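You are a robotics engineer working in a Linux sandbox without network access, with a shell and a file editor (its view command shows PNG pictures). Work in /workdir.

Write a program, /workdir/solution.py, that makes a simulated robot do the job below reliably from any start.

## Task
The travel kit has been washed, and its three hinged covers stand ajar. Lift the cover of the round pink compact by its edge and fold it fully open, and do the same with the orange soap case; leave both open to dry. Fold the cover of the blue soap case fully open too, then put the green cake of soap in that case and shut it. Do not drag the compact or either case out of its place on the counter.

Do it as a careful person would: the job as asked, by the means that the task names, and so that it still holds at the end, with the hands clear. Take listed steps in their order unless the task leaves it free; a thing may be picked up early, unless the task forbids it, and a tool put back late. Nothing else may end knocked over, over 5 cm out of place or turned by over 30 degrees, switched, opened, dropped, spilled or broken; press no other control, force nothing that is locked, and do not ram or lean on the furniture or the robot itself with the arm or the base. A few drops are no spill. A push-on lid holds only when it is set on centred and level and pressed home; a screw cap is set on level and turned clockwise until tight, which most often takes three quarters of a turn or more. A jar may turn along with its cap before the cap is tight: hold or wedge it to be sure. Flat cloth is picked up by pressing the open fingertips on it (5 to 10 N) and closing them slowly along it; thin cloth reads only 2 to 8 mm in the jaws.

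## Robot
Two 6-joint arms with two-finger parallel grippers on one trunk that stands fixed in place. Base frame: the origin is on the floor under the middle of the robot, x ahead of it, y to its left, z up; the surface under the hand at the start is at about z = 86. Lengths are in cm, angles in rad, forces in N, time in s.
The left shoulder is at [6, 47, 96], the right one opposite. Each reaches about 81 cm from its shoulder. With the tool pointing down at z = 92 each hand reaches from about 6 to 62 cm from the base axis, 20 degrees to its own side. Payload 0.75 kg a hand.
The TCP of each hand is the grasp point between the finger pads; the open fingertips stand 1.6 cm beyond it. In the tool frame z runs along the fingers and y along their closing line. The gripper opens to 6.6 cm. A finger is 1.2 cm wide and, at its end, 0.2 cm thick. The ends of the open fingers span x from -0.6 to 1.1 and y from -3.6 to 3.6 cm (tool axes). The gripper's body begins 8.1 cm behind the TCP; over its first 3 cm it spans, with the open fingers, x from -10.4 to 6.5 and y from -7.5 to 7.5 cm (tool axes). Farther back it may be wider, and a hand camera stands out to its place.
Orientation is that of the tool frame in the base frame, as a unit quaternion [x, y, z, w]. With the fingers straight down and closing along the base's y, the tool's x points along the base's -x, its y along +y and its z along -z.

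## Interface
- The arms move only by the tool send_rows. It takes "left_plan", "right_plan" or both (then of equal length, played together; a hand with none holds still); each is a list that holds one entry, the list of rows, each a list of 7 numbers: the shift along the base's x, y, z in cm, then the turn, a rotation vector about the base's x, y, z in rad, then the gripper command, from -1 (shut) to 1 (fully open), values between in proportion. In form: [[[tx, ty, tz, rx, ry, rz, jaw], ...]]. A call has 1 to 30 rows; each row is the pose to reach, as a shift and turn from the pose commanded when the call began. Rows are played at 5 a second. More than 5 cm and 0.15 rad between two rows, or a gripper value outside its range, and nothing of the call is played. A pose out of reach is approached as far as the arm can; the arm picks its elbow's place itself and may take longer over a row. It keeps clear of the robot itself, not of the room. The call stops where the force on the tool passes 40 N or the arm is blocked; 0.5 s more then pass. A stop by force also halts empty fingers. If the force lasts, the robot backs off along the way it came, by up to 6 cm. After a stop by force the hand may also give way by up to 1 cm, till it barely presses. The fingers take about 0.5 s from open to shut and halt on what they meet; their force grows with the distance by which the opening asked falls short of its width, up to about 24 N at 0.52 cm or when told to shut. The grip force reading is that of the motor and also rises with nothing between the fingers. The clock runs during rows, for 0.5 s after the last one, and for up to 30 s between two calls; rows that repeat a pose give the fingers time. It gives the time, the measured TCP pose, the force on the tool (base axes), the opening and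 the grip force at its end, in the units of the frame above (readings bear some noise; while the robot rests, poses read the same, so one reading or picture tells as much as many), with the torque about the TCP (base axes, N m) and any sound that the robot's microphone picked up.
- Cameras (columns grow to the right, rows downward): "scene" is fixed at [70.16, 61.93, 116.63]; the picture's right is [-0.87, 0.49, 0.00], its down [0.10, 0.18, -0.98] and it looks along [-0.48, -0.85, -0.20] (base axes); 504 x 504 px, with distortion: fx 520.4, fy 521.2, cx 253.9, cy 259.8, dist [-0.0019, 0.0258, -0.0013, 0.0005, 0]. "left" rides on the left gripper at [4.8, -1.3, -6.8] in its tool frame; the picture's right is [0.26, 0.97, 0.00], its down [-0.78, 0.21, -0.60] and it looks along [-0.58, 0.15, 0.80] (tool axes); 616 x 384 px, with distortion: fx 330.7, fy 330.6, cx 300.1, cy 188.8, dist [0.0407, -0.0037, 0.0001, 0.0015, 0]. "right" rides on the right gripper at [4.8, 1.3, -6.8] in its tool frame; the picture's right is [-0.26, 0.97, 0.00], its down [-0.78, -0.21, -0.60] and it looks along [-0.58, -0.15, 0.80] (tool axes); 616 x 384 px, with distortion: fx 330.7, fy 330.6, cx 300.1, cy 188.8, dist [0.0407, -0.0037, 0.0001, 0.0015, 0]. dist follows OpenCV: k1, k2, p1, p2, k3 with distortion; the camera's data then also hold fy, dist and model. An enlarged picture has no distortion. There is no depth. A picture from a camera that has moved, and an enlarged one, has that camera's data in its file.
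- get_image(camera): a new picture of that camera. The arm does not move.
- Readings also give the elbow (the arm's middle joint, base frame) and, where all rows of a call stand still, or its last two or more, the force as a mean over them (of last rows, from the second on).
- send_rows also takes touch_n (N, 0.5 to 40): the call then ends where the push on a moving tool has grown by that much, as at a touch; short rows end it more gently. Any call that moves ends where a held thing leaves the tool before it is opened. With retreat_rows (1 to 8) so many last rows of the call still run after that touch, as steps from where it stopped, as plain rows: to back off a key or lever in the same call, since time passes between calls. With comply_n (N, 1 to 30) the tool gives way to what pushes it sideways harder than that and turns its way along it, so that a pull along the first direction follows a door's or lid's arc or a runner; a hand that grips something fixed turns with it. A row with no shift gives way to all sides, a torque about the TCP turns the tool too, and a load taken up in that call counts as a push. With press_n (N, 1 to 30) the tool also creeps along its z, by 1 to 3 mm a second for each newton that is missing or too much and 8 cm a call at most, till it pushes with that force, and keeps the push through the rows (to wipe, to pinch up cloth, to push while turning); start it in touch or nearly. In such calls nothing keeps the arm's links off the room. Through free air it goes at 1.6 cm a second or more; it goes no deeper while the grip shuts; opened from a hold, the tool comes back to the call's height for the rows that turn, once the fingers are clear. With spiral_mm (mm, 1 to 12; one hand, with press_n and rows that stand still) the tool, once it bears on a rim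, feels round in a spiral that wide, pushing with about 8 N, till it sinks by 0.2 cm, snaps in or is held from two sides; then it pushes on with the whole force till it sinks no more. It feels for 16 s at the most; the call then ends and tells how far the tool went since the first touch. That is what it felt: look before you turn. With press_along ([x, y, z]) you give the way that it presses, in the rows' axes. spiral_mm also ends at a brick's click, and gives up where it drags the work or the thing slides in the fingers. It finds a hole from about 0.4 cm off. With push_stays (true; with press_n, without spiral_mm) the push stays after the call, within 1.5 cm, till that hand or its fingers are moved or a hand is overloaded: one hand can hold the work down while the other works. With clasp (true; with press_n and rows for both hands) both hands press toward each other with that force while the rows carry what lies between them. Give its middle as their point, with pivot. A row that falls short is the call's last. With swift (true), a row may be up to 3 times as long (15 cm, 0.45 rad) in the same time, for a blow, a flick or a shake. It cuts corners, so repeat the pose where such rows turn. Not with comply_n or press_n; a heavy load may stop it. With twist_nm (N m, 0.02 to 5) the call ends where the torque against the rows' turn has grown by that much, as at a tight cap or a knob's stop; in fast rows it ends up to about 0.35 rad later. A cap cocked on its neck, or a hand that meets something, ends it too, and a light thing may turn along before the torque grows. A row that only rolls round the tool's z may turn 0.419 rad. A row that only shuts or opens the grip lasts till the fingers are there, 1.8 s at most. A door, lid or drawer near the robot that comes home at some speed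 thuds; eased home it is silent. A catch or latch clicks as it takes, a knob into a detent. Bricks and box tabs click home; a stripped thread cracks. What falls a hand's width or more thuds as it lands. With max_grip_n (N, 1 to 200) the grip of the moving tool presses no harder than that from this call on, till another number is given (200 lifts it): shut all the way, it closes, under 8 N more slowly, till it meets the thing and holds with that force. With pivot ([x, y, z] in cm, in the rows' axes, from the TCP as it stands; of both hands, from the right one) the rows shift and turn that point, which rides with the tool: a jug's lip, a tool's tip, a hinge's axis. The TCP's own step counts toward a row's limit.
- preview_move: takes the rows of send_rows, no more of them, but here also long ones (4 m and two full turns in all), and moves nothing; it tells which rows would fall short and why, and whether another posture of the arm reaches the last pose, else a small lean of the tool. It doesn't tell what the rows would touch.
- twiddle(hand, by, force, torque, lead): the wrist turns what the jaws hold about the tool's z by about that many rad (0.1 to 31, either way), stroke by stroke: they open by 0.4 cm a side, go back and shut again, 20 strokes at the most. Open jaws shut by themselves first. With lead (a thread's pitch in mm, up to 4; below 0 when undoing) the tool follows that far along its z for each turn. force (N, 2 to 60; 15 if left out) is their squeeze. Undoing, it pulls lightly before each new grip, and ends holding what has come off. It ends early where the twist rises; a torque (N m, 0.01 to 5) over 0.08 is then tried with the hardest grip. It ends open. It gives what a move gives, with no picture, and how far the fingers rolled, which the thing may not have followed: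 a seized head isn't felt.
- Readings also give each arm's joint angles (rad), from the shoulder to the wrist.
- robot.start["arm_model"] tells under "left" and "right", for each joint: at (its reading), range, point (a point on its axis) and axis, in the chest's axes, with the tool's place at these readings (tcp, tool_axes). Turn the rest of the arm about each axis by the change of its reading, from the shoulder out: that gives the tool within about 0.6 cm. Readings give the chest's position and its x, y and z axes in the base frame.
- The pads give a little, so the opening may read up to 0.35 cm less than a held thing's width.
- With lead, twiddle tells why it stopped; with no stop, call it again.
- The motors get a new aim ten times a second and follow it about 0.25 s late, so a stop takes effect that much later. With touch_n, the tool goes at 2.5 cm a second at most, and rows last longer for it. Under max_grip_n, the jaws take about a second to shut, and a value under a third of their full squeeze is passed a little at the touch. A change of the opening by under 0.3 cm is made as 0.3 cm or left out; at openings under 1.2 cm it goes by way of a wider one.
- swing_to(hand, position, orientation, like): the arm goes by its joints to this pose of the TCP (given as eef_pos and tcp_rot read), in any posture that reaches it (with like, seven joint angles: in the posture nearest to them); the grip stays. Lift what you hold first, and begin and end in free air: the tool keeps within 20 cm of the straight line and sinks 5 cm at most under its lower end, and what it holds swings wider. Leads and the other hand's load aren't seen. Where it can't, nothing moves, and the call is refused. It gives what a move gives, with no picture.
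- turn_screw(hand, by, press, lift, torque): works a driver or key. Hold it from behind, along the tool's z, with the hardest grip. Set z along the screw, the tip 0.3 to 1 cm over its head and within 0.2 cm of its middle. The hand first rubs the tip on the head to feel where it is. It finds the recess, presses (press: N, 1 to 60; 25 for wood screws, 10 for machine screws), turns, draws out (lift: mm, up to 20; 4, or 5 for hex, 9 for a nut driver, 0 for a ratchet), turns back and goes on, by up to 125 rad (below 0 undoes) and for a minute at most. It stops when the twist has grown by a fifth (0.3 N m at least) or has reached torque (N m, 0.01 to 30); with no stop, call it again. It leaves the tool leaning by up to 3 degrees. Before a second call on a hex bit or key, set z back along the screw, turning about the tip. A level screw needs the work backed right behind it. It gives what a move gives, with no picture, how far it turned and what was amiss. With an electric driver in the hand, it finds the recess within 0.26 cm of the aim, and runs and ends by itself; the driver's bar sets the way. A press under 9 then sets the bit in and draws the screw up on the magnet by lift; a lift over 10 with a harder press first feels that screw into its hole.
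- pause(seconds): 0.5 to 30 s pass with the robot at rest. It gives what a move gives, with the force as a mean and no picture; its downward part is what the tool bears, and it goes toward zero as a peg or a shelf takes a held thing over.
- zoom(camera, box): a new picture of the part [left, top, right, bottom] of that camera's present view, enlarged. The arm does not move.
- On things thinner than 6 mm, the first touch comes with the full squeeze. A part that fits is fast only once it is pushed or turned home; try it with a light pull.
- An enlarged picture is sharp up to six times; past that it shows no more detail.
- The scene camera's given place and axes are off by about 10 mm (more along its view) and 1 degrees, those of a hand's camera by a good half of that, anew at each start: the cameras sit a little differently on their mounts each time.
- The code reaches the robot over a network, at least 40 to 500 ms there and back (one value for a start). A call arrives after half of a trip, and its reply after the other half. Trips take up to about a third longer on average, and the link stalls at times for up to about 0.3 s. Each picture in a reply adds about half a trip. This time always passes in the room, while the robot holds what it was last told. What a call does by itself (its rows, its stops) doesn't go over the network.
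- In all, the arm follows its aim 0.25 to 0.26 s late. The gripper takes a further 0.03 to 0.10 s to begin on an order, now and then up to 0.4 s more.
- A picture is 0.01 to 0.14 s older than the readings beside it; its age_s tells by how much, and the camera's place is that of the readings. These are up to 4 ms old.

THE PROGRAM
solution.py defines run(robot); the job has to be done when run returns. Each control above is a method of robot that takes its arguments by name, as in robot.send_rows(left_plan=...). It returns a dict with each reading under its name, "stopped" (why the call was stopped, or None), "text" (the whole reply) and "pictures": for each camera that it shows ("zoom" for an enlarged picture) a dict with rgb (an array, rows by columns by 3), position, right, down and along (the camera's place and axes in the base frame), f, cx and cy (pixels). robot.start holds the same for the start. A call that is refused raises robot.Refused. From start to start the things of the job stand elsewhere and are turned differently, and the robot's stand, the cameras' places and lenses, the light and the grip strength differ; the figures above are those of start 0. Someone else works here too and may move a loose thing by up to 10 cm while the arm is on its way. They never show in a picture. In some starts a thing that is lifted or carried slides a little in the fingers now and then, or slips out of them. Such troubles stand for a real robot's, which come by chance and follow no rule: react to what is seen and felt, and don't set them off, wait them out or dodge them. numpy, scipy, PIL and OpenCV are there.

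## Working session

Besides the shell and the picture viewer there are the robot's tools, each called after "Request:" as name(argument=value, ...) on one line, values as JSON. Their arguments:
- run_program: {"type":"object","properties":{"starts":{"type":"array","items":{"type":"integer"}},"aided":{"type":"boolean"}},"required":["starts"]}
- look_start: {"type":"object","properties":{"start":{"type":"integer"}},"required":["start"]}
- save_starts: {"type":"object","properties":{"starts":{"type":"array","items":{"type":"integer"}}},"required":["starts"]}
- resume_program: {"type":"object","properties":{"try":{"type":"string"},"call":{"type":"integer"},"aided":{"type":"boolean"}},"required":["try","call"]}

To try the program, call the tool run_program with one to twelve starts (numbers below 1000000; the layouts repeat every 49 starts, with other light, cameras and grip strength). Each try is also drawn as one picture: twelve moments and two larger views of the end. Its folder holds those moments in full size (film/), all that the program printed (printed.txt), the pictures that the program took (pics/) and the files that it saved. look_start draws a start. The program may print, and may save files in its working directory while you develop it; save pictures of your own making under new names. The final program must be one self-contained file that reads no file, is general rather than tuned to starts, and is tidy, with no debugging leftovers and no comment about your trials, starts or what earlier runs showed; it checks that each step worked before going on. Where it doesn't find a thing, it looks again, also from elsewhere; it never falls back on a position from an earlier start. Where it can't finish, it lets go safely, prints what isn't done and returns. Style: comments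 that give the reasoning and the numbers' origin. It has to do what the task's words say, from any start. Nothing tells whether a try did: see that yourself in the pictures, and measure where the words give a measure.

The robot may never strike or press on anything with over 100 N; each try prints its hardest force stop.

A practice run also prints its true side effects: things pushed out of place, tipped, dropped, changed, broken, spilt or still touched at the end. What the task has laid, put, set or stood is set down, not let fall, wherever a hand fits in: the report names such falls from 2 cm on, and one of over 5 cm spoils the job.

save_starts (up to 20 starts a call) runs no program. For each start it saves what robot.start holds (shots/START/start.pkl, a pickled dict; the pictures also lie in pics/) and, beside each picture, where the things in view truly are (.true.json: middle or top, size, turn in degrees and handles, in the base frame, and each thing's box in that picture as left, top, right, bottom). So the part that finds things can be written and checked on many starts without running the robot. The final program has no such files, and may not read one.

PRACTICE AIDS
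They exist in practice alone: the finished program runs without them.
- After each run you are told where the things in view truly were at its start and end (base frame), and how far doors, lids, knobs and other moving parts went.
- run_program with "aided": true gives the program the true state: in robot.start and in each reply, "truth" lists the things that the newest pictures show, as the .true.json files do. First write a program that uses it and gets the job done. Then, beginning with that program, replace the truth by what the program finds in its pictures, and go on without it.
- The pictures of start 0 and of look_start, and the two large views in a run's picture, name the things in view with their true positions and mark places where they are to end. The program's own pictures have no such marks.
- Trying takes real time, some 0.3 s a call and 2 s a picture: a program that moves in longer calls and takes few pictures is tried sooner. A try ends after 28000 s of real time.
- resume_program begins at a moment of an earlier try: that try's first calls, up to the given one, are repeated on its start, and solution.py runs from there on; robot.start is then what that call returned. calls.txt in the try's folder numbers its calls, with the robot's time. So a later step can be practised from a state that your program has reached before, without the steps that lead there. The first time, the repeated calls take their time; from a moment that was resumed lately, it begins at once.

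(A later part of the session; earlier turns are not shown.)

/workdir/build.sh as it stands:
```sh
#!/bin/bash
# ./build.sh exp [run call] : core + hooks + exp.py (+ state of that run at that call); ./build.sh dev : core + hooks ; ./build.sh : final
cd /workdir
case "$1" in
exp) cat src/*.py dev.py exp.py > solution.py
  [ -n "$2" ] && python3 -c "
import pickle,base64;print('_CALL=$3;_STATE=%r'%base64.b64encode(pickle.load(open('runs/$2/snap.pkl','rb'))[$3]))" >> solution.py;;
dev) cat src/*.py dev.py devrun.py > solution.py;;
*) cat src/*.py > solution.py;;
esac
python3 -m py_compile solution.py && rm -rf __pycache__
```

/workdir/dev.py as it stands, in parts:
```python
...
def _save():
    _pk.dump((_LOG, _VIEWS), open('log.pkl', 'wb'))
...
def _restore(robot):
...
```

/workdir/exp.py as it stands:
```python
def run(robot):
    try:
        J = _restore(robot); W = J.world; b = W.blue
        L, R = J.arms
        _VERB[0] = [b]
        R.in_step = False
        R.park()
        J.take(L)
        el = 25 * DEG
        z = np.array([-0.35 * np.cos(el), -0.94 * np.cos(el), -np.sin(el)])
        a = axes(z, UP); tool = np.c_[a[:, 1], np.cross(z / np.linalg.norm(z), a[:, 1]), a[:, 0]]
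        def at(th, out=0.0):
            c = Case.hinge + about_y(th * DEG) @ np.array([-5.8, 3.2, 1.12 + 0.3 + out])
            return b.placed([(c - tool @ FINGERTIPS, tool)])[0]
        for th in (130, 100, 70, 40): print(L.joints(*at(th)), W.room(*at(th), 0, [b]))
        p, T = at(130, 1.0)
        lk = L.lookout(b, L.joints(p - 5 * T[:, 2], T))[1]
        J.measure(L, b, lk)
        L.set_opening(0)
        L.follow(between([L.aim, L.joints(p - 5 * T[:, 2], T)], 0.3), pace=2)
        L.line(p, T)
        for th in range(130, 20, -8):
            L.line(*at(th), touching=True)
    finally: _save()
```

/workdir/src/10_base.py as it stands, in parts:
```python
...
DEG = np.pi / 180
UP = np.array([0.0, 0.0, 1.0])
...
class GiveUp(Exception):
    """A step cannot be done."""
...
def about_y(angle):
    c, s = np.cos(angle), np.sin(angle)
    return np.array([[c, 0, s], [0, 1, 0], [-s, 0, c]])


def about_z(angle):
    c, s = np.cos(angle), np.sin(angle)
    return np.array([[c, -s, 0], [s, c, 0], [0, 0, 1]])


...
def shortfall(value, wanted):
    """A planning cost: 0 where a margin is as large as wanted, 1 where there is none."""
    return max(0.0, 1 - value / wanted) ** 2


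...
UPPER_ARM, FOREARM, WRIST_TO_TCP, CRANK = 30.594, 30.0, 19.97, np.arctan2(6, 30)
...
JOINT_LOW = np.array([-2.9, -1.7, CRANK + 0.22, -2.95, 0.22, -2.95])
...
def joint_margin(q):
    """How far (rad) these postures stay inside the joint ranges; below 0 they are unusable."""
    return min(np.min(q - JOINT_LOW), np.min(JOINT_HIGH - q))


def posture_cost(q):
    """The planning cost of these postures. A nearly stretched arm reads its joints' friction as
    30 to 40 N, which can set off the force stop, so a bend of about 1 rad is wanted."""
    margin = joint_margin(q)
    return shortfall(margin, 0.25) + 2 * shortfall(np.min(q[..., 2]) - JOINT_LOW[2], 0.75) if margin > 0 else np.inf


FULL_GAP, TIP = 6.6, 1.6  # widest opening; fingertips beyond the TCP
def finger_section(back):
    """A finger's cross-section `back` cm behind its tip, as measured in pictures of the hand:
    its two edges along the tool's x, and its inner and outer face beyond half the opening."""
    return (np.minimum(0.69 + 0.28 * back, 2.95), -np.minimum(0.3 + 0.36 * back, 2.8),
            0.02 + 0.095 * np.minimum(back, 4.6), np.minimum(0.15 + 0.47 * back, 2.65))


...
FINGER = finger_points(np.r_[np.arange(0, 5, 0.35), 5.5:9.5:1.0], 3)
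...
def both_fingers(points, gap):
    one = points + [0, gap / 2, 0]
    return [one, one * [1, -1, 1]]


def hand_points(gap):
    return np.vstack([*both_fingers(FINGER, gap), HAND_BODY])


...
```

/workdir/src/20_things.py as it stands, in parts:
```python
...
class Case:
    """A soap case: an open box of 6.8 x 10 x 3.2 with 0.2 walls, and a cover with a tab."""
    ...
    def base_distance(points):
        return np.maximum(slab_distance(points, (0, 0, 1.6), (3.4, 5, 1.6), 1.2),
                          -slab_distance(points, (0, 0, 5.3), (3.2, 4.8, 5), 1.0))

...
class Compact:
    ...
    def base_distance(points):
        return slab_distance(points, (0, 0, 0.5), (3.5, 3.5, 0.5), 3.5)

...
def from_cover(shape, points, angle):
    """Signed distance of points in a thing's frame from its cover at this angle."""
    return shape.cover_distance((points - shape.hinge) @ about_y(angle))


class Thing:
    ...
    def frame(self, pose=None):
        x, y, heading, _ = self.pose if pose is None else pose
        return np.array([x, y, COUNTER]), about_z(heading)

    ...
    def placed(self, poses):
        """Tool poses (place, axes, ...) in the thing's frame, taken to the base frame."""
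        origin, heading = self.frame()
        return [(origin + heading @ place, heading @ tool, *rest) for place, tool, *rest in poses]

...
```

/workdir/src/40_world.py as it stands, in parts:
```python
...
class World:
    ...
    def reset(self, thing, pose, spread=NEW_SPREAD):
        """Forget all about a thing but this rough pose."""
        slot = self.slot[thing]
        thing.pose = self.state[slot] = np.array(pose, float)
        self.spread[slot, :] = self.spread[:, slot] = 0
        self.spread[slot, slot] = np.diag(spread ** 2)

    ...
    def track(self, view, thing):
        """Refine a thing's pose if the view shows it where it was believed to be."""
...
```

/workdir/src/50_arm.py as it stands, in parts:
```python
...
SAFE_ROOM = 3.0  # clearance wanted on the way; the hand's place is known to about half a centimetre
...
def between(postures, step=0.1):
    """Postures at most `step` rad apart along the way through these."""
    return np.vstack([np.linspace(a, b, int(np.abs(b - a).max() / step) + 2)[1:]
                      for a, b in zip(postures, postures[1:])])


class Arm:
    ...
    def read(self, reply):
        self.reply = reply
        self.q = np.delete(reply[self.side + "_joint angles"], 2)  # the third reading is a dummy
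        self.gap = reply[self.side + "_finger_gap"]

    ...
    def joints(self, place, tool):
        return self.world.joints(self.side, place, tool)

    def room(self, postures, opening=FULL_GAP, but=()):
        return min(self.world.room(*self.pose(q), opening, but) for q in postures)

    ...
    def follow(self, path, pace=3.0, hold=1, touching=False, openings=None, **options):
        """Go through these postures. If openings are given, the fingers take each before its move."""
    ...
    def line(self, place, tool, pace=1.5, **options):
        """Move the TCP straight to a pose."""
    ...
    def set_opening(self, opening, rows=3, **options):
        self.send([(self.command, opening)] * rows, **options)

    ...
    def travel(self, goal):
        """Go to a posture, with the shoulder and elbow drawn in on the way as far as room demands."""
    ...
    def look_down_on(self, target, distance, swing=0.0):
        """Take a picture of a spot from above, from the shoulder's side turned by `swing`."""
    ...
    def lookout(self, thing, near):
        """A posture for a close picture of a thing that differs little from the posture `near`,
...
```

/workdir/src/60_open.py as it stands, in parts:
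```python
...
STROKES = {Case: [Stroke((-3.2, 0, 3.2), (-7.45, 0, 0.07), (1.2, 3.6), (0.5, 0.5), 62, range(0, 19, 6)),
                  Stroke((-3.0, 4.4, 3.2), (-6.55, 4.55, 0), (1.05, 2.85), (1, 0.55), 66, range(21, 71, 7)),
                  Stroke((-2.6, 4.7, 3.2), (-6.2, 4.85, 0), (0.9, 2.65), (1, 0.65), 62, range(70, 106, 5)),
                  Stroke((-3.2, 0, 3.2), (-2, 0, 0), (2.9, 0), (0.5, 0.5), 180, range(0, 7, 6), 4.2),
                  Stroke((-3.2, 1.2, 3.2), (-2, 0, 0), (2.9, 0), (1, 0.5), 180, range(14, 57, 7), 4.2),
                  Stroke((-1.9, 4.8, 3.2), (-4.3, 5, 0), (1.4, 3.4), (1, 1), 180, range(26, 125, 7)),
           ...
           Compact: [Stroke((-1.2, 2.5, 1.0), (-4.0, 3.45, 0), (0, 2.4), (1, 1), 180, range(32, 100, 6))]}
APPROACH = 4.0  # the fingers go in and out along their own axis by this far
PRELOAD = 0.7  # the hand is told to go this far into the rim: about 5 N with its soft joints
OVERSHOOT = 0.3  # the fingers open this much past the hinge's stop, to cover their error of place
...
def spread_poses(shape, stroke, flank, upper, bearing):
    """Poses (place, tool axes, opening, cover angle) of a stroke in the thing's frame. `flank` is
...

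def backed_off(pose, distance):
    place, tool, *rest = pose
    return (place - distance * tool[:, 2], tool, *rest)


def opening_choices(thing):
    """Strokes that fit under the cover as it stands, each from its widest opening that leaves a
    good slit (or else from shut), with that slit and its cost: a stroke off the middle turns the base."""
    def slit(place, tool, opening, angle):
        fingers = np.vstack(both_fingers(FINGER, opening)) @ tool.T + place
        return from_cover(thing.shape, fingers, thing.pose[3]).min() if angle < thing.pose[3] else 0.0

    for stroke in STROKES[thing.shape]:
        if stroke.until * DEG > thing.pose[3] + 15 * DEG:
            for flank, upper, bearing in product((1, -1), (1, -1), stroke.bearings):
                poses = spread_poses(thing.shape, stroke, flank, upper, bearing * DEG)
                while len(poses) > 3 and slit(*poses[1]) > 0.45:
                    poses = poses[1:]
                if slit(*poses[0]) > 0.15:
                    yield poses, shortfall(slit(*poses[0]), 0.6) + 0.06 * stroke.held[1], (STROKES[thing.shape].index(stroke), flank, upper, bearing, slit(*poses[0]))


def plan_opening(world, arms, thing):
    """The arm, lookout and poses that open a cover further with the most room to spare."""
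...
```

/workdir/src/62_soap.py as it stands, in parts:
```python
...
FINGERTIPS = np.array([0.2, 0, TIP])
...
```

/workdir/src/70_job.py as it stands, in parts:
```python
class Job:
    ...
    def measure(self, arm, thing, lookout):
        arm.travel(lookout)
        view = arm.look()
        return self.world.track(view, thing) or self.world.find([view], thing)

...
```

```bash
cd /workdir; python3 - <<'EOF'
s=open('exp.py').read()
s=s.replace("el = 25 * DEG","el = 36 * DEG").replace("-0.35 * np.cos(el), -0.94 * np.cos(el)","-0.2 * np.cos(el), -0.98 * np.cos(el)")
s=s.replace("""        lk = L.lookout(b, L.joints(p - 5 * T[:, 2], T))[1]
        J.measure(L, b, lk)
""","""        W.track(L.look_down_on(b.frame()[0], 28), b)
        p, T = at(130, 1.0)
""").replace("L.follow(between([L.aim, L.joints(p - 5 * T[:, 2], T)], 0.3), pace=2)","L.travel(L.joints(p - 6 * T[:, 2] + 2 * UP, T))")
open('exp.py','w').write(s)
EOF
./build.sh exp 015_start0 175
```

```text
(no output)
```

Request:
resume_program(try="015_start0", call=175, aided=true)

```text
start 0: the program crashed; ended at 356 s after 14 calls; force stops 0; side effects: soap case lid is still touched; soap case lid is still touched; picture: runs/017_start0/film.png
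truly, at the start (base frame, cm): compact lid middle [47.8, -25.0, 90.0], turned to 50.0 degrees (shut 0.0, open 125.0); soap case lid middle [57.1, -5.5, 91.5], turned to 29.8 degrees (shut 0.0, open 130.0); soap case lid middle [37.0, 8.0, 91.5], turned to 29.8 degrees (shut 0.0, open 130.0); cake of soap middle [37.7, -12.3, 87.3], turned 107.0 degrees; soap case middle [56.8, -6.1, 87.6], turned -30.0 degrees; soap case middle [36.3, 8.0, 87.6], turned -90.0 degrees; powder compact middle [46.3, -25.0, 86.5], turned -90.0 degrees; press stud middle [56.6, 16.5, 86.7], turned -96.0 degrees; press stud middle [56.5, 19.2, 86.7], turned -100.0 degrees; press stud middle [56.8, 21.8, 86.7], turned -88.0 degrees; press stud middle [59.1, 16.6, 86.7], turned -91.0 degrees; stud tray middle [58.9, 18.0, 86.7], turned -90.0 degrees; press stud middle [59.1, 19.4, 86.7], turned -100.0 degrees; press stud middle [59.2, 21.9, 86.7], turned -99.0 degrees; tailor chalk middle [54.9, 30.9, 86.3], turned 20.0 degrees; measuring jug middle [56.2, -50.0, 93.2], turned -60.0 degrees
truly, at the end (base frame, cm): compact lid middle [53.4, -23.5, 89.8], turned to 124.9 degrees (shut 0.0, open 125.0); soap case lid middle [59.4, -1.3, 92.1], turned to 116.4 degrees (shut 0.0, open 130.0); soap case lid middle [41.6, 6.8, 91.6], turned to 129.7 degrees (shut 0.0, open 130.0); cake of soap middle [56.7, -5.9, 87.7], turned -28.0 degrees; soap case middle [57.0, -6.1, 87.6], turned -27.0 degrees; press stud middle [56.6, 16.5, 86.7], turned -96.0 degrees; press stud middle [59.1, 16.6, 86.7], turned -91.0 degrees; stud tray middle [58.9, 18.0, 86.7], turned -90.0 degrees; press stud middle [56.5, 19.2, 86.7], turned -100.0 degrees; press stud middle [59.1, 19.4, 86.7], turned -100.0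 degrees; press stud middle [56.8, 21.8, 86.7], turned -88.0 degrees; press stud middle [59.2, 21.9, 86.7], turned -99.0 degrees; soap case middle [35.6, 7.0, 87.6], turned -92.0 degrees; press ram middle [80.4, 9.0, 101.1], slid to 0.0 (shut 0.0, open 3.8); press lever middle [72.7, 9.0, 114.3], turned to -0.0 degrees (shut 0.0, open 38.0); stud press middle [84.4, 9.0, 97.3], turned -90.0 degrees
truly, parts that move: compact lid turns from 0 (shut) to 125 (open) degrees: 50 at the start, 50 to 124.9 on the way, 124.9 at the end; soap case lid turns from 0 (shut) to 130 (open) degrees: 29.8 at the start, 29.8 to 116.5 on the way, 116.4 at the end; soap case lid turns from 0 (shut) to 130 (open) degrees: 29.8 at the start, 29.8 to 29.8 on the way, 29.8 at the end; soap case lid turns from 0 (shut) to 130 (open) degrees: 126.8 at the start, 126.8 to 126.8 on the way, 126.8 at the end; soap case lid turns from 0 (shut) to 130 (open) degrees: 129.8 at the start, 129.8 to 129.8 on the way, 129.8 at the end; press lever turns from 0 (shut) to 38 (open) degrees: -0 at the start, -0 to -0 on the way, -0 at the end; press ram slides from 0 (shut) to 38 (open) mm: 0 at the start, 0 to 0 on the way, 0 at the end; soap case lid turns from 0 (shut) to 130 (open) degrees: 130 at the start, 130 to 130 on the way, 130 at the end
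#178 e[ 0  1 -1] gap 6.6/6.6 F[13  2 10] g0 57 -5.4 87.6 -28 0 126.8 |
#179 e[-1  0 -2] gap 6.6/6.6 F[12  2 11] g0 57 -5.4 87.6 -28 0 126.8 |
[0.68 0.66 1.27 0.14 0.31 2.96] 0.3108705196965884
[ 0.73  0.65  1.21  0.    0.37 -3.16] -0.3558811409689877
[ 0.78  0.68  1.16 -0.12  0.4  -3.01] -0.47984156600858113
[ 0.83  0.72  1.11 -0.24  0.41 -2.87] -0.5423192998798423
#181 e[-1 -2  2] gap 6.6/6.6 F[-18  20  -6] g0 57 -5.4 87.6 -28 0 126.8 |
 #182 view 50 blue case q 0.69 seen 0.79 est [ 57.14  -6.17 -30.   128.88] chg [ 0.28  0.25 -0.14] true [57.0, -5.4, 87.6, -28.0, 0, 126.8]
#185 e[1 0 1] gap 0.0/0.0 F[ 16 -11  -1] g19 57 -5.4 87.6 -28 0 126.8 |
#186 e[ 0 -1  2] gap 0.0/0.0 F[-14  12   3] g18 57 -5.8 87.6 -29 0 130 |
#187 e[-1  1  5] gap 0.0/0.0 F[ 1  0 -9] g19 57 -6.1 87.6 -28 0 127.3 |
#188 e[-1  0  4] gap 0.0/0.0 F[  1   2 -10] g18 57 -6.1 87.6 -28 0 121.6 |
#189 e[-1  1  3] gap 0.0/0.0 F[ 2  2 -8] g18 57 -6.1 87.6 -27 0 116.5 |
Traceback (most recent call last):
  File "solution.py", line 1370, in run
    L.line(*at(th), touching=True)
    ~~~~~~^^^^^^^^^^^^^^^^^^^^^^^^
  File "solution.py", line 815, in line
    raise Blocked("a straight move leaves the arm's reach")
<run_path>.Blocked: a straight move leaves the arm's reach
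```

```bash
cd /workdir; cat > exp.py <<'EOF'
def run(robot):
    try:
        J = _restore(robot); W = J.world; b = W.blue
        L, R = J.arms
        _VERB[0] = [b]
        R.in_step = False
        tool = about_z(-15 * DEG) @ about_y(np.pi - 62 * DEG)
        back = 1.6
        high, low, _, _ = finger_section(back)
        touch = np.array([low, 0, TIP - back])
        print(tool @ [1, 0, 0])
        def at(th, out=0.0):
            c = Case.hinge + about_y(th * DEG) @ np.array([-7.35, 0, 0.26]) + out * UP
            return b.placed([(c - tool @ touch, tool)])[0]
        for th in (130, 100, 70, 40, 0): print(R.joints(*at(th)), W.room(*at(th), 0, [b]))
        W.track(R.look_down_on(b.frame()[0], 28), b)
        p, T = at(129, 1.5)
        R.set_opening(0)
        R.travel(R.joints(p - 4 * T[:, 2] + 2 * UP, T))
        R.line(p, T)
        R.line(*at(129, 0.5), pace=0.5)
        R.line(*at(128, 0.1), pace=0.5, touching=True)
        for th in [126, 122, 118, 112, 105, 97, 88, 76, 62, 48, 34, 20, 10, 3, -3, -8]:
            R.line(*at(th, -0.25), touching=True)
        R.line(*at(0, 4))
    finally: _save()
EOF
./build.sh exp 015_start0 175
```

```text
(no output)
```

Request:
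resume_program(try="015_start0", call=175, aided=true)

```text
start 0: the program ran to its end; ended at 362 s after 25 calls; force stops 0; side effects: none; picture: runs/018_start0/film.png
truly, at the start (base frame, cm): compact lid middle [47.8, -25.0, 90.0], turned to 50.0 degrees (shut 0.0, open 125.0); soap case lid middle [57.1, -5.5, 91.5], turned to 29.8 degrees (shut 0.0, open 130.0); soap case lid middle [37.0, 8.0, 91.5], turned to 29.8 degrees (shut 0.0, open 130.0); cake of soap middle [37.7, -12.3, 87.3], turned 107.0 degrees; soap case middle [56.8, -6.1, 87.6], turned -30.0 degrees; soap case middle [36.3, 8.0, 87.6], turned -90.0 degrees; powder compact middle [46.3, -25.0, 86.5], turned -90.0 degrees; press stud middle [56.6, 16.5, 86.7], turned -96.0 degrees; press stud middle [56.5, 19.2, 86.7], turned -100.0 degrees; press stud middle [56.8, 21.8, 86.7], turned -88.0 degrees; press stud middle [59.1, 16.6, 86.7], turned -91.0 degrees; stud tray middle [58.9, 18.0, 86.7], turned -90.0 degrees; press stud middle [59.1, 19.4, 86.7], turned -100.0 degrees; press stud middle [59.2, 21.9, 86.7], turned -99.0 degrees; tailor chalk middle [54.9, 30.9, 86.3], turned 20.0 degrees; measuring jug middle [56.2, -50.0, 93.2], turned -60.0 degrees
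truly, at the end (base frame, cm): compact lid middle [53.1, -24.5, 89.8], turned to 125.0 degrees (shut 0.0, open 125.0); soap case lid middle [60.0, 0.2, 91.6], turned to 130.0 degrees (shut 0.0, open 130.0); soap case lid middle [42.3, 7.9, 91.6], turned to 129.8 degrees (shut 0.0, open 130.0); cake of soap middle [57.2, -4.6, 87.7], turned -29.0 degrees; soap case middle [57.2, -5.2, 87.6], turned -28.0 degrees; powder compact middle [47.4, -23.7, 86.5], turned -98.0 degrees; soap case middle [36.3, 7.8, 87.6], turned -90.0 degrees; dosing cup middle [66.2, -34.0, 89.0], turned 0.0 degrees; press stud middle [56.6, 16.5, 86.7], turned -96.0 degrees; press stud middle [59.1, 16.6, 86.7], turned -91.0 degrees; stud tray middle [58.9, 18.0, 86.7], turned -90.0 degrees; press stud middle [56.5, 19.2, 86.7], turned -100.0 degrees; press stud middle [59.1, 19.4, 86.7], turned -100.0 degrees; press stud middle [56.8, 21.8, 86.7], turned -88.0 degrees; press stud middle [59.2, 21.9, 86.7], turned -99.0 degrees; press ram middle [80.4, 9.0, 101.1], slid to 0.0 (shut 0.0, open 3.8)
truly, parts that move: compact lid turns from 0 (shut) to 125 (open) degrees: 50 at the start, 50 to 125 on the way, 125 at the end; soap case lid turns from 0 (shut) to 130 (open) degrees: 29.8 at the start, 29.8 to 29.8 on the way, 29.8 at the end; soap case lid turns from 0 (shut) to 130 (open) degrees: 29.8 at the start, 29.8 to 29.8 on the way, 29.8 at the end; soap case lid turns from 0 (shut) to 130 (open) degrees: 126.8 at the start, 126.8 to 126.8 on the way, 126.8 at the end; soap case lid turns from 0 (shut) to 130 (open) degrees: 129.8 at the start, 129.8 to 129.8 on the way, 129.8 at the end; press lever turns from 0 (shut) to 38 (open) degrees: -0 at the start, -0 to -0 on the way, -0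 at the end; press ram slides from 0 (shut) to 38 (open) mm: 0 at the start, 0 to 0 on the way, 0 at the end; soap case lid turns from 0 (shut) to 130 (open) degrees: 130 at the start, 130 to 130 on the way, 130 at the end
[-0.45  0.12 -0.88]
[ 0.69  0.83  1.02  0.42  0.2  -0.41] 3.3125586232084974
[ 0.67  0.69  1.23  0.68  0.15 -0.68] 5.685401869305407
[ 0.64  0.57  1.45  1.32  0.11 -1.34] 5.565888350252228
[ 0.62  0.52  1.62  2.08  0.15 -2.12] 3.489810055532482
[ 0.6   0.57  1.73  2.53  0.26 -2.6 ] 0.036632870715821
#177 e[-1 -1 -2] gap 6.6/6.6 F[16 16  3] g0 57 -5.4 87.6 -28 0 126.8 |
 #178 view 50 blue case q 0.93 seen 1.00 est [ 57.13  -6.26 -29.85 128.88] chg [0.02 0.07 0.05] true [57.0, -5.4, 87.6, -28.0, 0, 126.8]
#180 e[ 0 -1 -4] gap 0.0/0.0 F[1 1 6] g18 57 -5.4 87.6 -28 0 126.8 |
#181 e[-1  0 -2] gap 0.0/0.0 F[-23 -15   1] g18 57.1 -5.2 87.9 -28 4 130 |
#182 e[0 2 8] gap 0.0/0.0 F[6 4 8] g18 57.1 -5.2 87.9 -28 6 130 |
#183 e[-1  0 -3] gap 0.0/0.0 F[5 3 6] g18 57.2 -5 88.3 -28 12 130 |
#184 e[ 0 -3 -2] gap 0.0/0.0 F[18 11 -7] g19 57.2 -5 88.2 -28 11 130 |
#185 e[ 0 -2 -2] gap 0.0/0.0 F[23 14 -7] g19 57.1 -5.1 88 -28 8 130 |
#186 e[ 0 -1 -1] gap 0.0/0.0 F[22 13 -7] g18 57.1 -5.2 87.8 -28 3 130 |
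#187 e[-1 -1 -2] gap 0.0/0.0 F[22 14 -7] g18 57.1 -5.3 87.6 -28 0 130 |
#188 e[-1  0 -1] gap 0.0/0.0 F[20 12 -8] g18 57.1 -5.3 87.6 -28 0 130 |
#189 e[-2 -1 -3] gap 0.0/0.0 F[ 13   9 -11] g17 57.1 -5.3 87.6 -28 0 130 |
#190 e[ 0 -1 -2] gap 0.0/0.0 F[ 17  10 -10] g18 57.1 -5.3 87.6 -28 0 130 |
#191 e[ 0 -1 -1] gap 0.0/0.0 F[ 16  10 -11] g19 57.1 -5.3 87.6 -28 0 130 |
#192 e[ 0  0 -2] gap 0.0/0.0 F[ 13  12 -11] g19 57.1 -5.3 87.6 -28 0 130 |
#193 e[ 1 -2 -3] gap 0.0/0.0 F[14 11 -9] g18 57.1 -5.3 87.6 -28 0 130 |
#194 e[ 1 -2 -3] gap 0.0/0.0 F[14 13 -8] g18 57.1 -5.3 87.6 -28 0 130 |
#195 e[ 0 -2 -3] gap 0.0/0.0 F[1 3 5] g18 57.1 -5.3 87.6 -28 0 130 |
#196 e[ 1 -2  1] gap 0.0/0.0 F[2 2 7] g19 57.1 -5.2 87.6 -28 0 130 |
#197 e[ 0 -2 -3] gap 0.0/0.0 F[3 3 5] g18 57.1 -5.2 87.6 -28 0 130 |
#198 e[-1 -3 -4] gap 0.0/0.0 F[2 4 6] g18 57.1 -5.2 87.6 -28 0 130 |
#199 e[ 2 -2  5] gap 0.0/0.0 F[-14 -10  12] g18 57.1 -5.2 87.6 -28 0 130 |
#200 e[ 3 -5 -3] gap 0.0/0.0 F[ 1 -2 -7] g18 57.2 -5.2 87.6 -28 0 130 |
```

```bash
cd /workdir; sed -i 's/np.array(\[low, 0, TIP - back\])/np.array([high, 0, TIP - back])/; s/np.pi - 62 \* DEG/np.pi - 50 * DEG/; s/about_z(-15 \* DEG)/about_z(-19 * DEG)/' exp.py
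./build.sh exp 015_start0 175
```

```text
(no output)
```

Request:
resume_program(try="015_start0", call=175, aided=true)

```text
start 0: the program ran to its end; ended at 371 s after 35 calls; force stops 10, the hardest at 40 N; side effects: none; picture: runs/019_start0/film.png
truly, at the start (base frame, cm): compact lid middle [47.8, -25.0, 90.0], turned to 50.0 degrees (shut 0.0, open 125.0); soap case lid middle [57.1, -5.5, 91.5], turned to 29.8 degrees (shut 0.0, open 130.0); soap case lid middle [37.0, 8.0, 91.5], turned to 29.8 degrees (shut 0.0, open 130.0); cake of soap middle [37.7, -12.3, 87.3], turned 107.0 degrees; soap case middle [56.8, -6.1, 87.6], turned -30.0 degrees; soap case middle [36.3, 8.0, 87.6], turned -90.0 degrees; powder compact middle [46.3, -25.0, 86.5], turned -90.0 degrees; press stud middle [56.6, 16.5, 86.7], turned -96.0 degrees; press stud middle [56.5, 19.2, 86.7], turned -100.0 degrees; press stud middle [56.8, 21.8, 86.7], turned -88.0 degrees; press stud middle [59.1, 16.6, 86.7], turned -91.0 degrees; stud tray middle [58.9, 18.0, 86.7], turned -90.0 degrees; press stud middle [59.1, 19.4, 86.7], turned -100.0 degrees; press stud middle [59.2, 21.9, 86.7], turned -99.0 degrees; tailor chalk middle [54.9, 30.9, 86.3], turned 20.0 degrees; measuring jug middle [56.2, -50.0, 93.2], turned -60.0 degrees
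truly, at the end (base frame, cm): compact lid middle [53.4, -23.5, 89.8], turned to 124.9 degrees (shut 0.0, open 125.0); soap case lid middle [59.7, -0.3, 91.6], turned to 128.7 degrees (shut 0.0, open 130.0); soap case lid middle [42.3, 7.9, 91.6], turned to 129.8 degrees (shut 0.0, open 130.0); cake of soap middle [56.7, -5.4, 87.7], turned -29.0 degrees; soap case middle [56.9, -5.6, 87.6], turned -28.0 degrees; powder compact middle [47.7, -24.4, 86.5], turned -81.0 degrees; press stud middle [56.6, 16.5, 86.7], turned -96.0 degrees; soap case middle [36.3, 7.8, 87.6], turned -90.0 degrees; press stud middle [59.1, 16.6, 86.7], turned -91.0 degrees; stud tray middle [58.9, 18.0, 86.7], turned -90.0 degrees; dosing cup middle [66.2, -34.0, 89.0], turned 0.0 degrees; press stud middle [56.5, 19.2, 86.7], turned -100.0 degrees; press stud middle [59.1, 19.4, 86.7], turned -100.0 degrees; press ram middle [80.4, 9.0, 101.1], slid to 0.0 (shut 0.0, open 3.8); press lever middle [72.7, 9.0, 114.3], turned to -0.0 degrees (shut 0.0, open 38.0); press stud middle [56.8, 21.8, 86.7], turned -88.0 degrees
truly, parts that move: compact lid turns from 0 (shut) to 125 (open) degrees: 50 at the start, 50 to 124.9 on the way, 124.9 at the end; soap case lid turns from 0 (shut) to 130 (open) degrees: 29.8 at the start, 29.8 to 29.8 on the way, 29.8 at the end; soap case lid turns from 0 (shut) to 130 (open) degrees: 29.8 at the start, 29.8 to 29.8 on the way, 29.8 at the end; soap case lid turns from 0 (shut) to 130 (open) degrees: 126.8 at the start, 126.8 to 126.8 on the way, 126.8 at the end; soap case lid turns from 0 (shut) to 130 (open) degrees: 129.8 at the start, 129.8 to 129.8 on the way, 129.8 at the end; press lever turns from 0 (shut) to 38 (open) degrees: -0 at the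 start, -0 to -0 on the way, -0 at the end; press ram slides from 0 (shut) to 38 (open) mm: 0 at the start, 0 to 0 on the way, 0 at the end; soap case lid turns from 0 (shut) to 130 (open) degrees: 128.7 at the start, 128.7 to 128.7 on the way, 128.7 at the end
om after the stop); the commanded pose is now the measured one
  #187 STOP stopped in row 1 (right hand): the force on the tool passed its limit at 40 N (the readings are from after the stop); the commanded pose is now the measured one
#188 e[ 2 -1 17] gap 0.0/0.0 F[13 10 -5] g0 56.9 -5.6 87.6 -28 0 128.7 |
  #189 STOP stopped in row 2 (right hand): the force on the tool passed its limit at 40 N (the readings are from after the stop); the commanded pose is now the measured one
#190 e[ 2  1 23] gap 0.0/0.0 F[25 22  4] g0 56.9 -5.6 87.6 -28 0 128.7 |
  #191 STOP stopped in row 2 (right hand): the force on the tool passed its limit at 40 N (the readings are from after the stop); the commanded pose is now the measured one
  #192 STOP stopped in row 1 (right hand): the force on the tool passed its limit at 40 N (the readings are from after the stop); the commanded pose is now the measured one
  #193 STOP stopped in row 1 (right hand): the force on the tool passed its limit at 40 N (the readings are from after the stop); the commanded pose is now the measured one
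  #194 STOP stopped in row 1 (right hand): the force on the tool passed its limit at 40 N (the readings are from after the stop); the commanded pose is now the measured one
#195 e[ 0  1 17] gap 0.0/0.0 F[17 15 -2] g0 56.9 -5.6 87.6 -28 0 128.7 |
  #196 STOP stopped in row 2 (right hand): the force on the tool passed its limit at 40 N (the readings are from after the stop); the commanded pose is now the measured one
#197 e[ 2  1 14] gap 0.0/0.0 F[28 23  3] g0 56.9 -5.6 87.6 -28 0 128.7 |
#198 e[ 0  2 10] gap 0.0/0.0 F[28 25  2] g0 56.9 -5.6 87.6 -28 0 128.7 |
#199 e[1 3 9] gap 0.0/0.0 F[28 24  2] g0 56.9 -5.6 87.6 -28 0 128.7 |
#200 e[ 0  2 11] gap 0.0/0.0 F[25 22  1] g0 56.9 -5.6 87.6 -28 0 128.7 |
#201 e[-2  3  9] gap 0.0/0.0 F[22 20  1] g0 56.9 -5.6 87.6 -28 0 128.7 |
#202 e[-1  3 11] gap 0.0/0.0 F[22 18  0] g0 56.9 -5.6 87.6 -28 0 128.7 |
#203 e[0 2 9] gap 0.0/0.0 F[21 16 -2] g0 56.9 -5.6 87.6 -28 0 128.7 |
#204 e[ 0  3 10] gap 0.0/0.0 F[19 15 -3] g0 56.9 -5.6 87.6 -28 0 128.7 |
#205 e[-1  1  9] gap 0.0/0.0 F[20 14 -4] g0 56.9 -5.6 87.6 -28 0 128.7 |
#206 e[-2  0  6] gap 0.0/0.0 F[4 3 6] g0 56.9 -5.6 87.6 -28 0 128.7 |
#207 e[-2  0  8] gap 0.0/0.0 F[4 2 6] g0 56.9 -5.6 87.6 -28 0 128.7 |
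#208 e[-1  0  8] gap 0.0/0.0 F[1 1 8] g0 56.9 -5.6 87.6 -28 0 128.7 |
#209 e[-1  1 15] gap 0.0/0.0 F[ 0 -2  7] g0 56.9 -5.6 87.6 -28 0 128.7 |
#210 e[0 2 8] gap 0.0/0.0 F[ -2  -1 -10] g0 56.9 -5.6 87.6 -28 0 128.7 |
```

```bash
cd /workdir; cat > exp.py <<'EOF'
def run(robot):
    try:
        J = _restore(robot); W = J.world; b = W.blue
        L, R = J.arms
        _VERB[0] = [b]
        R.in_step = False
        back = 1.3
        high, low, _, _ = finger_section(back)
        touch = np.array([high, 0, TIP - back])
        def at(th, out=0.0):
            c = Case.hinge + about_y(th * DEG) @ np.array([-7.35, 0, 0.26]) + out * UP
            for p in range(80, 30, -1):
                tool = about_z(-20 * DEG) @ about_y(np.pi - p * DEG)
                pose = b.placed([(c - tool @ touch, tool)])[0]
                q = R.joints(*pose)
                if q[4] > 0.25 and abs(q[3]) < 1: break
            return pose
        for th in (130, 100, 70, 40, 0): print(R.joints(*at(th)), W.room(*at(th), 0, [b]))
        W.track(R.look_down_on(b.frame()[0], 28), b)
        p, T = at(129, 1.5)
        R.set_opening(0)
        R.travel(R.joints(p - 4 * T[:, 2] + 2 * UP, T))
        R.line(p, T)
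        R.line(*at(129, 0.5), pace=0.5)
        R.line(*at(128, 0.1), pace=0.5, touching=True)
        for th in [126, 122, 118, 112, 105, 97, 88, 76, 62, 48, 34, 20, 10, 3, -3, -8]:
            R.line(*at(th, -0.25), touching=True)
        R.line(*at(0, 4))
    finally: _save()
EOF
./build.sh exp 015_start0 175
```

```text
(no output)
```

Request:
resume_program(try="015_start0", call=175, aided=true)

```text
start 0: the program ran to its end; ended at 363 s after 26 calls; force stops 0; side effects: none; picture: runs/020_start0/film.png
truly, at the start (base frame, cm): compact lid middle [47.8, -25.0, 90.0], turned to 50.0 degrees (shut 0.0, open 125.0); soap case lid middle [57.1, -5.5, 91.5], turned to 29.8 degrees (shut 0.0, open 130.0); soap case lid middle [37.0, 8.0, 91.5], turned to 29.8 degrees (shut 0.0, open 130.0); cake of soap middle [37.7, -12.3, 87.3], turned 107.0 degrees; soap case middle [56.8, -6.1, 87.6], turned -30.0 degrees; soap case middle [36.3, 8.0, 87.6], turned -90.0 degrees; powder compact middle [46.3, -25.0, 86.5], turned -90.0 degrees; press stud middle [56.6, 16.5, 86.7], turned -96.0 degrees; press stud middle [56.5, 19.2, 86.7], turned -100.0 degrees; press stud middle [56.8, 21.8, 86.7], turned -88.0 degrees; press stud middle [59.1, 16.6, 86.7], turned -91.0 degrees; stud tray middle [58.9, 18.0, 86.7], turned -90.0 degrees; press stud middle [59.1, 19.4, 86.7], turned -100.0 degrees; press stud middle [59.2, 21.9, 86.7], turned -99.0 degrees; tailor chalk middle [54.9, 30.9, 86.3], turned 20.0 degrees; measuring jug middle [56.2, -50.0, 93.2], turned -60.0 degrees
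truly, at the end (base frame, cm): compact lid middle [53.4, -23.5, 89.8], turned to 124.9 degrees (shut 0.0, open 125.0); soap case lid middle [59.5, -0.6, 91.6], turned to 129.9 degrees (shut 0.0, open 130.0); soap case lid middle [42.3, 7.9, 91.6], turned to 129.8 degrees (shut 0.0, open 130.0); cake of soap middle [56.4, -5.7, 87.7], turned -30.0 degrees; soap case middle [56.6, -5.9, 87.6], turned -29.0 degrees; powder compact middle [47.7, -24.4, 86.5], turned -81.0 degrees; soap case middle [36.3, 7.8, 87.6], turned -90.0 degrees; press stud middle [56.6, 16.5, 86.7], turned -96.0 degrees; press stud middle [59.1, 16.6, 86.7], turned -91.0 degrees; dosing cup middle [66.2, -34.0, 89.0], turned 0.0 degrees; stud tray middle [58.9, 18.0, 86.7], turned -90.0 degrees; press stud middle [56.5, 19.2, 86.7], turned -100.0 degrees; press stud middle [59.1, 19.4, 86.7], turned -100.0 degrees; press ram middle [80.4, 9.0, 101.1], slid to 0.0 (shut 0.0, open 3.8); press stud middle [56.8, 21.8, 86.7], turned -88.0 degrees; press stud middle [59.2, 21.9, 86.7], turned -99.0 degrees
truly, parts that move: compact lid turns from 0 (shut) to 125 (open) degrees: 50 at the start, 50 to 124.9 on the way, 124.9 at the end; soap case lid turns from 0 (shut) to 130 (open) degrees: 29.8 at the start, 29.8 to 29.8 on the way, 29.8 at the end; soap case lid turns from 0 (shut) to 130 (open) degrees: 29.8 at the start, 29.8 to 29.8 on the way, 29.8 at the end; soap case lid turns from 0 (shut) to 130 (open) degrees: 126.8 at the start, 126.8 to 126.9 on the way, 126.9 at the end; soap case lid turns from 0 (shut) to 130 (open) degrees: 129.8 at the start, 129.8 to 129.8 on the way, 129.8 at the end; press lever turns from 0 (shut) to 38 (open) degrees: -0 at the start, -0 to -0 on the way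, -0 at the end; press ram slides from 0 (shut) to 38 (open) mm: 0 at the start, 0 to 0 on the way, 0 at the end; soap case lid turns from 0 (shut) to 130 (open) degrees: 129.9 at the start, 129.9 to 129.9 on the way, 129.9 at the end
[ 0.72  0.84  0.94 -0.03  0.25  0.08] 4.41144082905015
[0.7  0.7  1.12 0.04 0.27 0.01] 4.410359972924985
[ 0.68  0.58  1.31  0.12  0.25 -0.08] 4.934954560392974
[ 0.65  0.53  1.42  0.17  0.28 -0.15] 5.088425108012553
[ 0.64  0.56  1.49  0.2   0.27 -0.19] 0.520296860697177
#177 e[-2  0 -1] gap 6.6/6.6 F[22 21  7] g0 57 -5.4 87.6 -28 0 126.8 |
 #178 view 50 blue case q 0.93 seen 1.00 est [ 57.13  -6.27 -29.83 128.85] chg [0.01 0.06 0.05] true [57.0, -5.4, 87.6, -28.0, 0, 126.8]
#181 e[ 2 -1  0] gap 0.0/0.0 F[-20 -16  -3] g19 57 -5.4 87.6 -28 0 126.8 |
#182 e[ 0 -1 -1] gap 0.0/0.0 F[-24 -20  -1] g19 57 -5.4 87.6 -28 0 126.8 |
#183 e[ 1 -1 -2] gap 0.0/0.0 F[-20 -18   0] g18 57 -5.4 87.6 -28 0 126.8 |
#184 e[ 1 -1  1] gap 0.0/0.0 F[-7 -5  3] g19 57 -5.4 87.6 -28 0 126.9 |
#185 e[0 0 0] gap 0.0/0.0 F[26 22 -1] g19 56.8 -5.8 87.6 -28 0 129.9 |
#186 e[-2  1  0] gap 0.0/0.0 F[25 24 -2] g18 56.7 -5.8 87.6 -28 0 129.8 |
#187 e[-2  1 -1] gap 0.0/0.0 F[22 22 -2] g18 56.7 -5.8 87.6 -28 0 129.8 |
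#188 e[-1  0 -1] gap 0.0/0.0 F[23 21 -3] g18 56.7 -5.8 87.6 -28 0 129.8 |
#189 e[-3  1 -2] gap 0.0/0.0 F[23 19 -2] g19 56.7 -5.8 87.6 -28 0 129.8 |
#190 e[-1  1  0] gap 0.0/0.0 F[22 19 -1] g18 56.7 -5.8 87.6 -28 0 129.8 |
#191 e[-1  1 -1] gap 0.0/0.0 F[21 18 -3] g18 56.7 -5.8 87.6 -28 0 129.8 |
#192 e[-1  0 -1] gap 0.0/0.0 F[16 15 -3] g18 56.7 -5.8 87.6 -28 0 129.8 |
#193 e[-1  0 -2] gap 0.0/0.0 F[20 16 -2] g18 56.7 -5.8 87.6 -28 0 129.8 |
#194 e[ 1 -1 -2] gap 0.0/0.0 F[17 13 -5] g18 56.7 -5.8 87.6 -28 0 129.8 |
#195 e[-1 -2 -3] gap 0.0/0.0 F[20 15 -3] g18 56.7 -5.8 87.6 -28 0 129.8 |
#196 e[-2 -2 -4] gap 0.0/0.0 F[3 4 7] g18 56.7 -5.8 87.6 -28 0 129.8 |
#197 e[ 0 -1 -1] gap 0.0/0.0 F[4 2 5] g18 56.7 -5.8 87.6 -28 0 129.8 |
#198 e[ 0 -1  0] gap 0.0/0.0 F[-18 -10   3] g18 56.7 -5.8 87.6 -28 0 129.8 |
#199 e[ 2 -1  6] gap 0.0/0.0 F[-1 -2  9] g19 56.8 -5.8 87.6 -28 0 129.9 |
#200 e[ 3  0 12] gap 0.0/0.0 F[-15 -11   7] g18 56.8 -5.8 87.6 -28 0 129.9 |
#201 e[-2  0 -3] gap 0.0/0.0 F[17 14 -3] g18 56.6 -5.9 87.6 -29 0 129.9 |
```

```bash
cd /workdir
python3 - <<'EOF'
import re
p='src/10_base.py'; s=open(p).read()
s=s.replace('''    """The planning cost of these postures. A nearly stretched arm reads its joints' friction as
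    30 to 40 N, which can set off the force stop, so a bend of about 1 rad is wanted."""
    margin = joint_margin(q)
    return shortfall(margin, 0.25) + 2 * shortfall(np.min(q[..., 2]) - JOINT_LOW[2], 0.75) if margin > 0 else np.inf
''','''    """The planning cost of these postures. With its elbow bent by under 0.65 rad, an arm reads
    its joints' friction as up to 40 N, which sets off the force stop."""
    margin, bend = joint_margin(q), np.min(q[..., 2]) - CRANK
    return shortfall(margin, 0.25) + 30 * shortfall(bend, 0.85) + shortfall(bend, 1.3) if margin > 0 else np.inf
''')
open(p,'w').write(s)

p='src/60_open.py'; s=open(p).read()
i=s.index('def backed_off')
s=s[:i]+'''def opening_choices(thing):
    """Strokes that fit under the cover as it stands, each from its widest opening that leaves a
    good slit (or else from shut), with their cost: a stroke off the middle turns the base."""
    def slit(place, tool, opening, angle):
        fingers = np.vstack(both_fingers(FINGER, opening)) @ tool.T + place
        return from_cover(thing.shape, fingers, thing.pose[3]).min() if angle < thing.pose[3] else 0.0

    for stroke in STROKES[thing.shape]:
        if stroke.until * DEG > thing.pose[3] + 15 * DEG:
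            for flank, upper, bearing in product((1, -1), (1, -1), stroke.bearings):
                poses = spread_poses(thing.shape, stroke, flank, upper, bearing * DEG)
                while len(poses) > 3 and slit(*poses[1]) > 0.45:
                    poses = poses[1:]
                if slit(*poses[0]) > 0.15:
                    place, tool, _, angle = poses[-1]
                    yield (shortfall(slit(*poses[0]), 0.6) + 0.06 * stroke.held[1],
                           [backed_off(poses[0]), *poses, backed_off((place, tool, 0.0, angle))], (STROKES[thing.shape].index(stroke), flank, upper, bearing))
'''
s=s.replace("APPROACH = 4.0  # the fingers go in and out along their own axis by this far\n","")
open(p,'w').write(s)

open('src/55_plan.py','w').write('''

# ---------------------------------------------------------------- choosing a stroke
# A stroke on a cover is a list of poses (place, tool axes, opening, cover angle) in the thing's frame.

APPROACH = 4.0  # the fingers go in and out along their own axis by this far


class Plan(NamedTuple):
    arm: Arm
    lookout: np.ndarray
    poses: list
    info: tuple


def backed_off(pose, distance=APPROACH):
    place, tool, *rest = pose
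    return (place - distance * tool[:, 2], tool, *rest)


def best_plan(arms, thing, choices):
    """Of these (cost, stroke) choices, the one that an arm can do with most reach and room to spare."""
    world, ranked = arms[0].world, []
    for (own_cost, poses, info), arm in product(choices, arms):
        postures = np.array([arm.joints(place, tool) for place, tool, _, _ in thing.placed(poses)])
        jerk = np.abs(np.diff(postures[1:-1], axis=0)).max()  # large where the wrist is nearly straight
        if jerk < 0.8:
            ranked.append((own_cost + posture_cost(postures) + 0.2 * jerk, arm, postures[0], poses, info + (postures[:, 2].min() - CRANK, jerk)))
    least, best = np.inf, None
    for cost, arm, entry, poses, info in sorted(ranked, key=lambda choice: choice[0]):
        if cost >= least:
            break
        room = min(world.room(*pose[:3], but=[thing]) for pose in thing.placed(poses[:3] + poses[4:-2:2] + poses[-2:]))
        cost += 3 * shortfall(room, SAFE_ROOM)
        if room > 0 and cost < least:
            extra, lookout = arm.lookout(thing, entry)
            if cost + extra < least:
                least, best = cost + extra, Plan(arm, lookout, poses, info + (room, extra, cost + extra))
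    if best is None:
        raise GiveUp(f"no hand can get at the cover of {thing.name}")
    return best
''')

open('src/64_shut.py','w').write('''

# ---------------------------------------------------------------- shutting a cover
# With the soap in it, the base stays put under a push that is square to the cover; a push down on
# a cover that leans back would slide it. So a finger first gets behind the cover and brings it
# over, and then the shut fingers press it home from above.

BROUGHT_OVER = 55 * DEG
STANDOFF = 1.0  # the finger comes and goes this far from the cover


def push_poses(tool, opening, finger, spot, start, until):
    """A stroke in which a finger, its tip over `spot` on the cover, pushes it without sliding on
    it. Gives how squarely it pushes (a cosine), or None if it would slip off or the hand would touch."""
    def outward(angle):
        return about_y(angle if angle > 95 * DEG else angle / 2) @ UP  # past upright, down will do

    fingers = both_fingers(FINGER, opening)
    pushing = (fingers[finger < 0] if opening else np.vstack(fingers)) @ tool.T
    place = Case.hinge + about_y(start) @ spot - tool @ (FINGERTIPS + [0, finger * opening / 2, 0]) + 3 * outward(start)
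    angles = np.linspace(start, until, int((start - until) / (12 * DEG)) + 2)
    poses, square = [], 1.0
    for angle in angles:
        for _ in range(3 if poses else 6):
            gaps = from_cover(Case, pushing + place, angle)
            place = place - gaps.min() * outward(angle)
        square = min(square, from_cover(Case, pushing + place + STANDOFF * outward(angle), angle).min() / STANDOFF)
        if abs(gaps.min()) > 0.1 or square < 0.7:
            return None
        poses.append((place, tool, opening, angle))
        lever = pushing[gaps.argmin()] + place - Case.hinge
        place = place + about_y(angles[1] - angles[0]) @ lever - lever
    first, last = [(place + STANDOFF * outward(angle), tool, opening, angle) for place, _, _, angle in (poses[0], poses[-1])]
    hand = hand_points(opening) @ tool.T
    for place, _, _, angle in [backed_off(end, share * APPROACH) for end in (first, last) for share in (0, 0.25, 0.5, 1)]:
        if min(from_cover(Case, hand + place, angle).min(), Case.base_distance(hand + place).min()) < 0.7:
            return None
    if min(Case.base_distance(hand + place).min() for place, *_ in poses) < 0.5:
        return None
    return square, [backed_off(first), first, *poses, last, backed_off(last)]


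def shutting_choices(arms, thing):
    """Pushes on the cover as it stands, with their cost: a push off the middle turns the base."""
    start = thing.pose[3]
    if start > BROUGHT_OVER + 25 * DEG:
        until, contacts = BROUGHT_OVER, list(product(((0, 0), (FULL_GAP, 1), (FULL_GAP, -1)), (0, 3.3, -3.3)))
    else:
        until, contacts = 0.0, [((0, 0), 0)]
    middle = Case.hinge + about_y(start) @ [-5, 0, 1.1]
    for heading, pitch, roll in product(range(0, 360, 15), range(10, 81, 14), range(0, 360, 30)):
        tool = about_z(heading * DEG) @ about_y(np.pi - pitch * DEG) @ about_z(roll * DEG)
        if any(joint_margin(arm.joints(*thing.placed([(middle - 3 * tool[:, 2], tool)])[0])) > 0 for arm in arms):
            for (opening, finger), aside in contacts:
                found = push_poses(tool, opening, finger, np.array([-5, aside, 1.1]), start, until)
                if found:
                    yield 3 * (1 - found[0]) + 0.1 * abs(aside), found[1], (heading, pitch, roll, finger, aside, found[0])
''')
EOF
cat > tshut.py <<'EOF'
import pickle,sys,time,glob
exec(''.join(open(f).read() for f in sorted(glob.glob('src/*.py'))))
np.set_printoptions(precision=2,suppress=True,linewidth=200)
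L=pickle.load(open('layouts.pkl','rb'))
class R: start=pickle.load(open('shots/0/start.pkl','rb'))
for s in [int(a) for a in sys.argv[1:]]:
    J=Job(R);W=J.world;o=L[s];t=time.time();line='%2d'%s
    for k,a in(('compact',125),('orange',130),('blue',130)): W.reset(getattr(W,k),[*o[k][:2],(o[k][2]+90)*DEG,a*DEG])
    W.reset(W.soap,[*W.blue.pose[:3],0])
    for a in (130,55):
        W.blue.pose[3]=a*DEG
        try:
            p=best_plan(J.arms,W.blue,shutting_choices(J.arms,W.blue))
            line+=' | %s h%d p%d r%d f%d y%.0f sq%.2f e%.2f j%.1f r%.1f x%.1f c%.1f'%(p.arm.side[0],*p.info)
        except GiveUp: line+=' | FAIL'
    print(line,'%.0fs'%(time.time()-t),flush=True)
EOF
(python3 tshut.py 0 45 6 & python3 tshut.py 1 2 10; wait)
```

```text
 0 | l h225 p80 r300 f1 y0 sq0.72 e0.84 j0.0 r2.4 x0.0 c1.1 | r h315 p52 r330 f0 y0 sq0.98 e0.90 j0.1 r2.8 x0.0 c0.2 14s
 1 | r h105 p52 r0 f-1 y0 sq0.72 e0.81 j0.1 r2.2 x0.0 c1.3 | r h75 p66 r30 f0 y0 sq0.97 e0.89 j0.0 r2.8 x0.1 c0.3 14s
45 | FAIL | r h0 p52 r180 f0 y0 sq0.98 e0.83 j0.1 r2.8 x0.0 c0.3 4s
 6 | r h75 p66 r0 f-1 y-3 sq0.71 e0.88 j0.1 r0.1 x0.0 c4.2 | r h75 p66 r30 f0 y0 sq0.97 e0.92 j0.1 r2.8 x0.1 c0.3 5s
 2 | l h120 p66 r240 f1 y0 sq0.72 e1.28 j0.0 r3.8 x0.0 c0.9 | l h60 p52 r270 f0 y0 sq0.98 e1.04 j0.0 r2.8 x0.0 c0.2 24s
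10 | r h90 p66 r30 f-1 y-3 sq0.72 e0.90 j0.0 r0.1 x0.0 c4.1 | r h30 p52 r210 f0 y0 sq0.96 e1.04 j0.1 r2.8 x0.0 c0.2 6s
```

```bash
cd /workdir; sed -i 's|return about_y(angle if angle > 95 \* DEG else angle / 2) @ UP  # past upright, down will do|return about_y(angle if until else angle / 2) @ UP  # past upright, a push from above will do|' src/64_shut.py
(python3 tshut.py $(seq 0 2 48) > /tmp/a.txt & python3 tshut.py $(seq 1 2 48) > /tmp/b.txt; wait); sort -n /tmp/a.txt /tmp/b.txt | cut -c1-75,100-
```

```text
Still running in the background as job /tmp/bash_jobs.1000/430e92471c10 (pid 4352).
```

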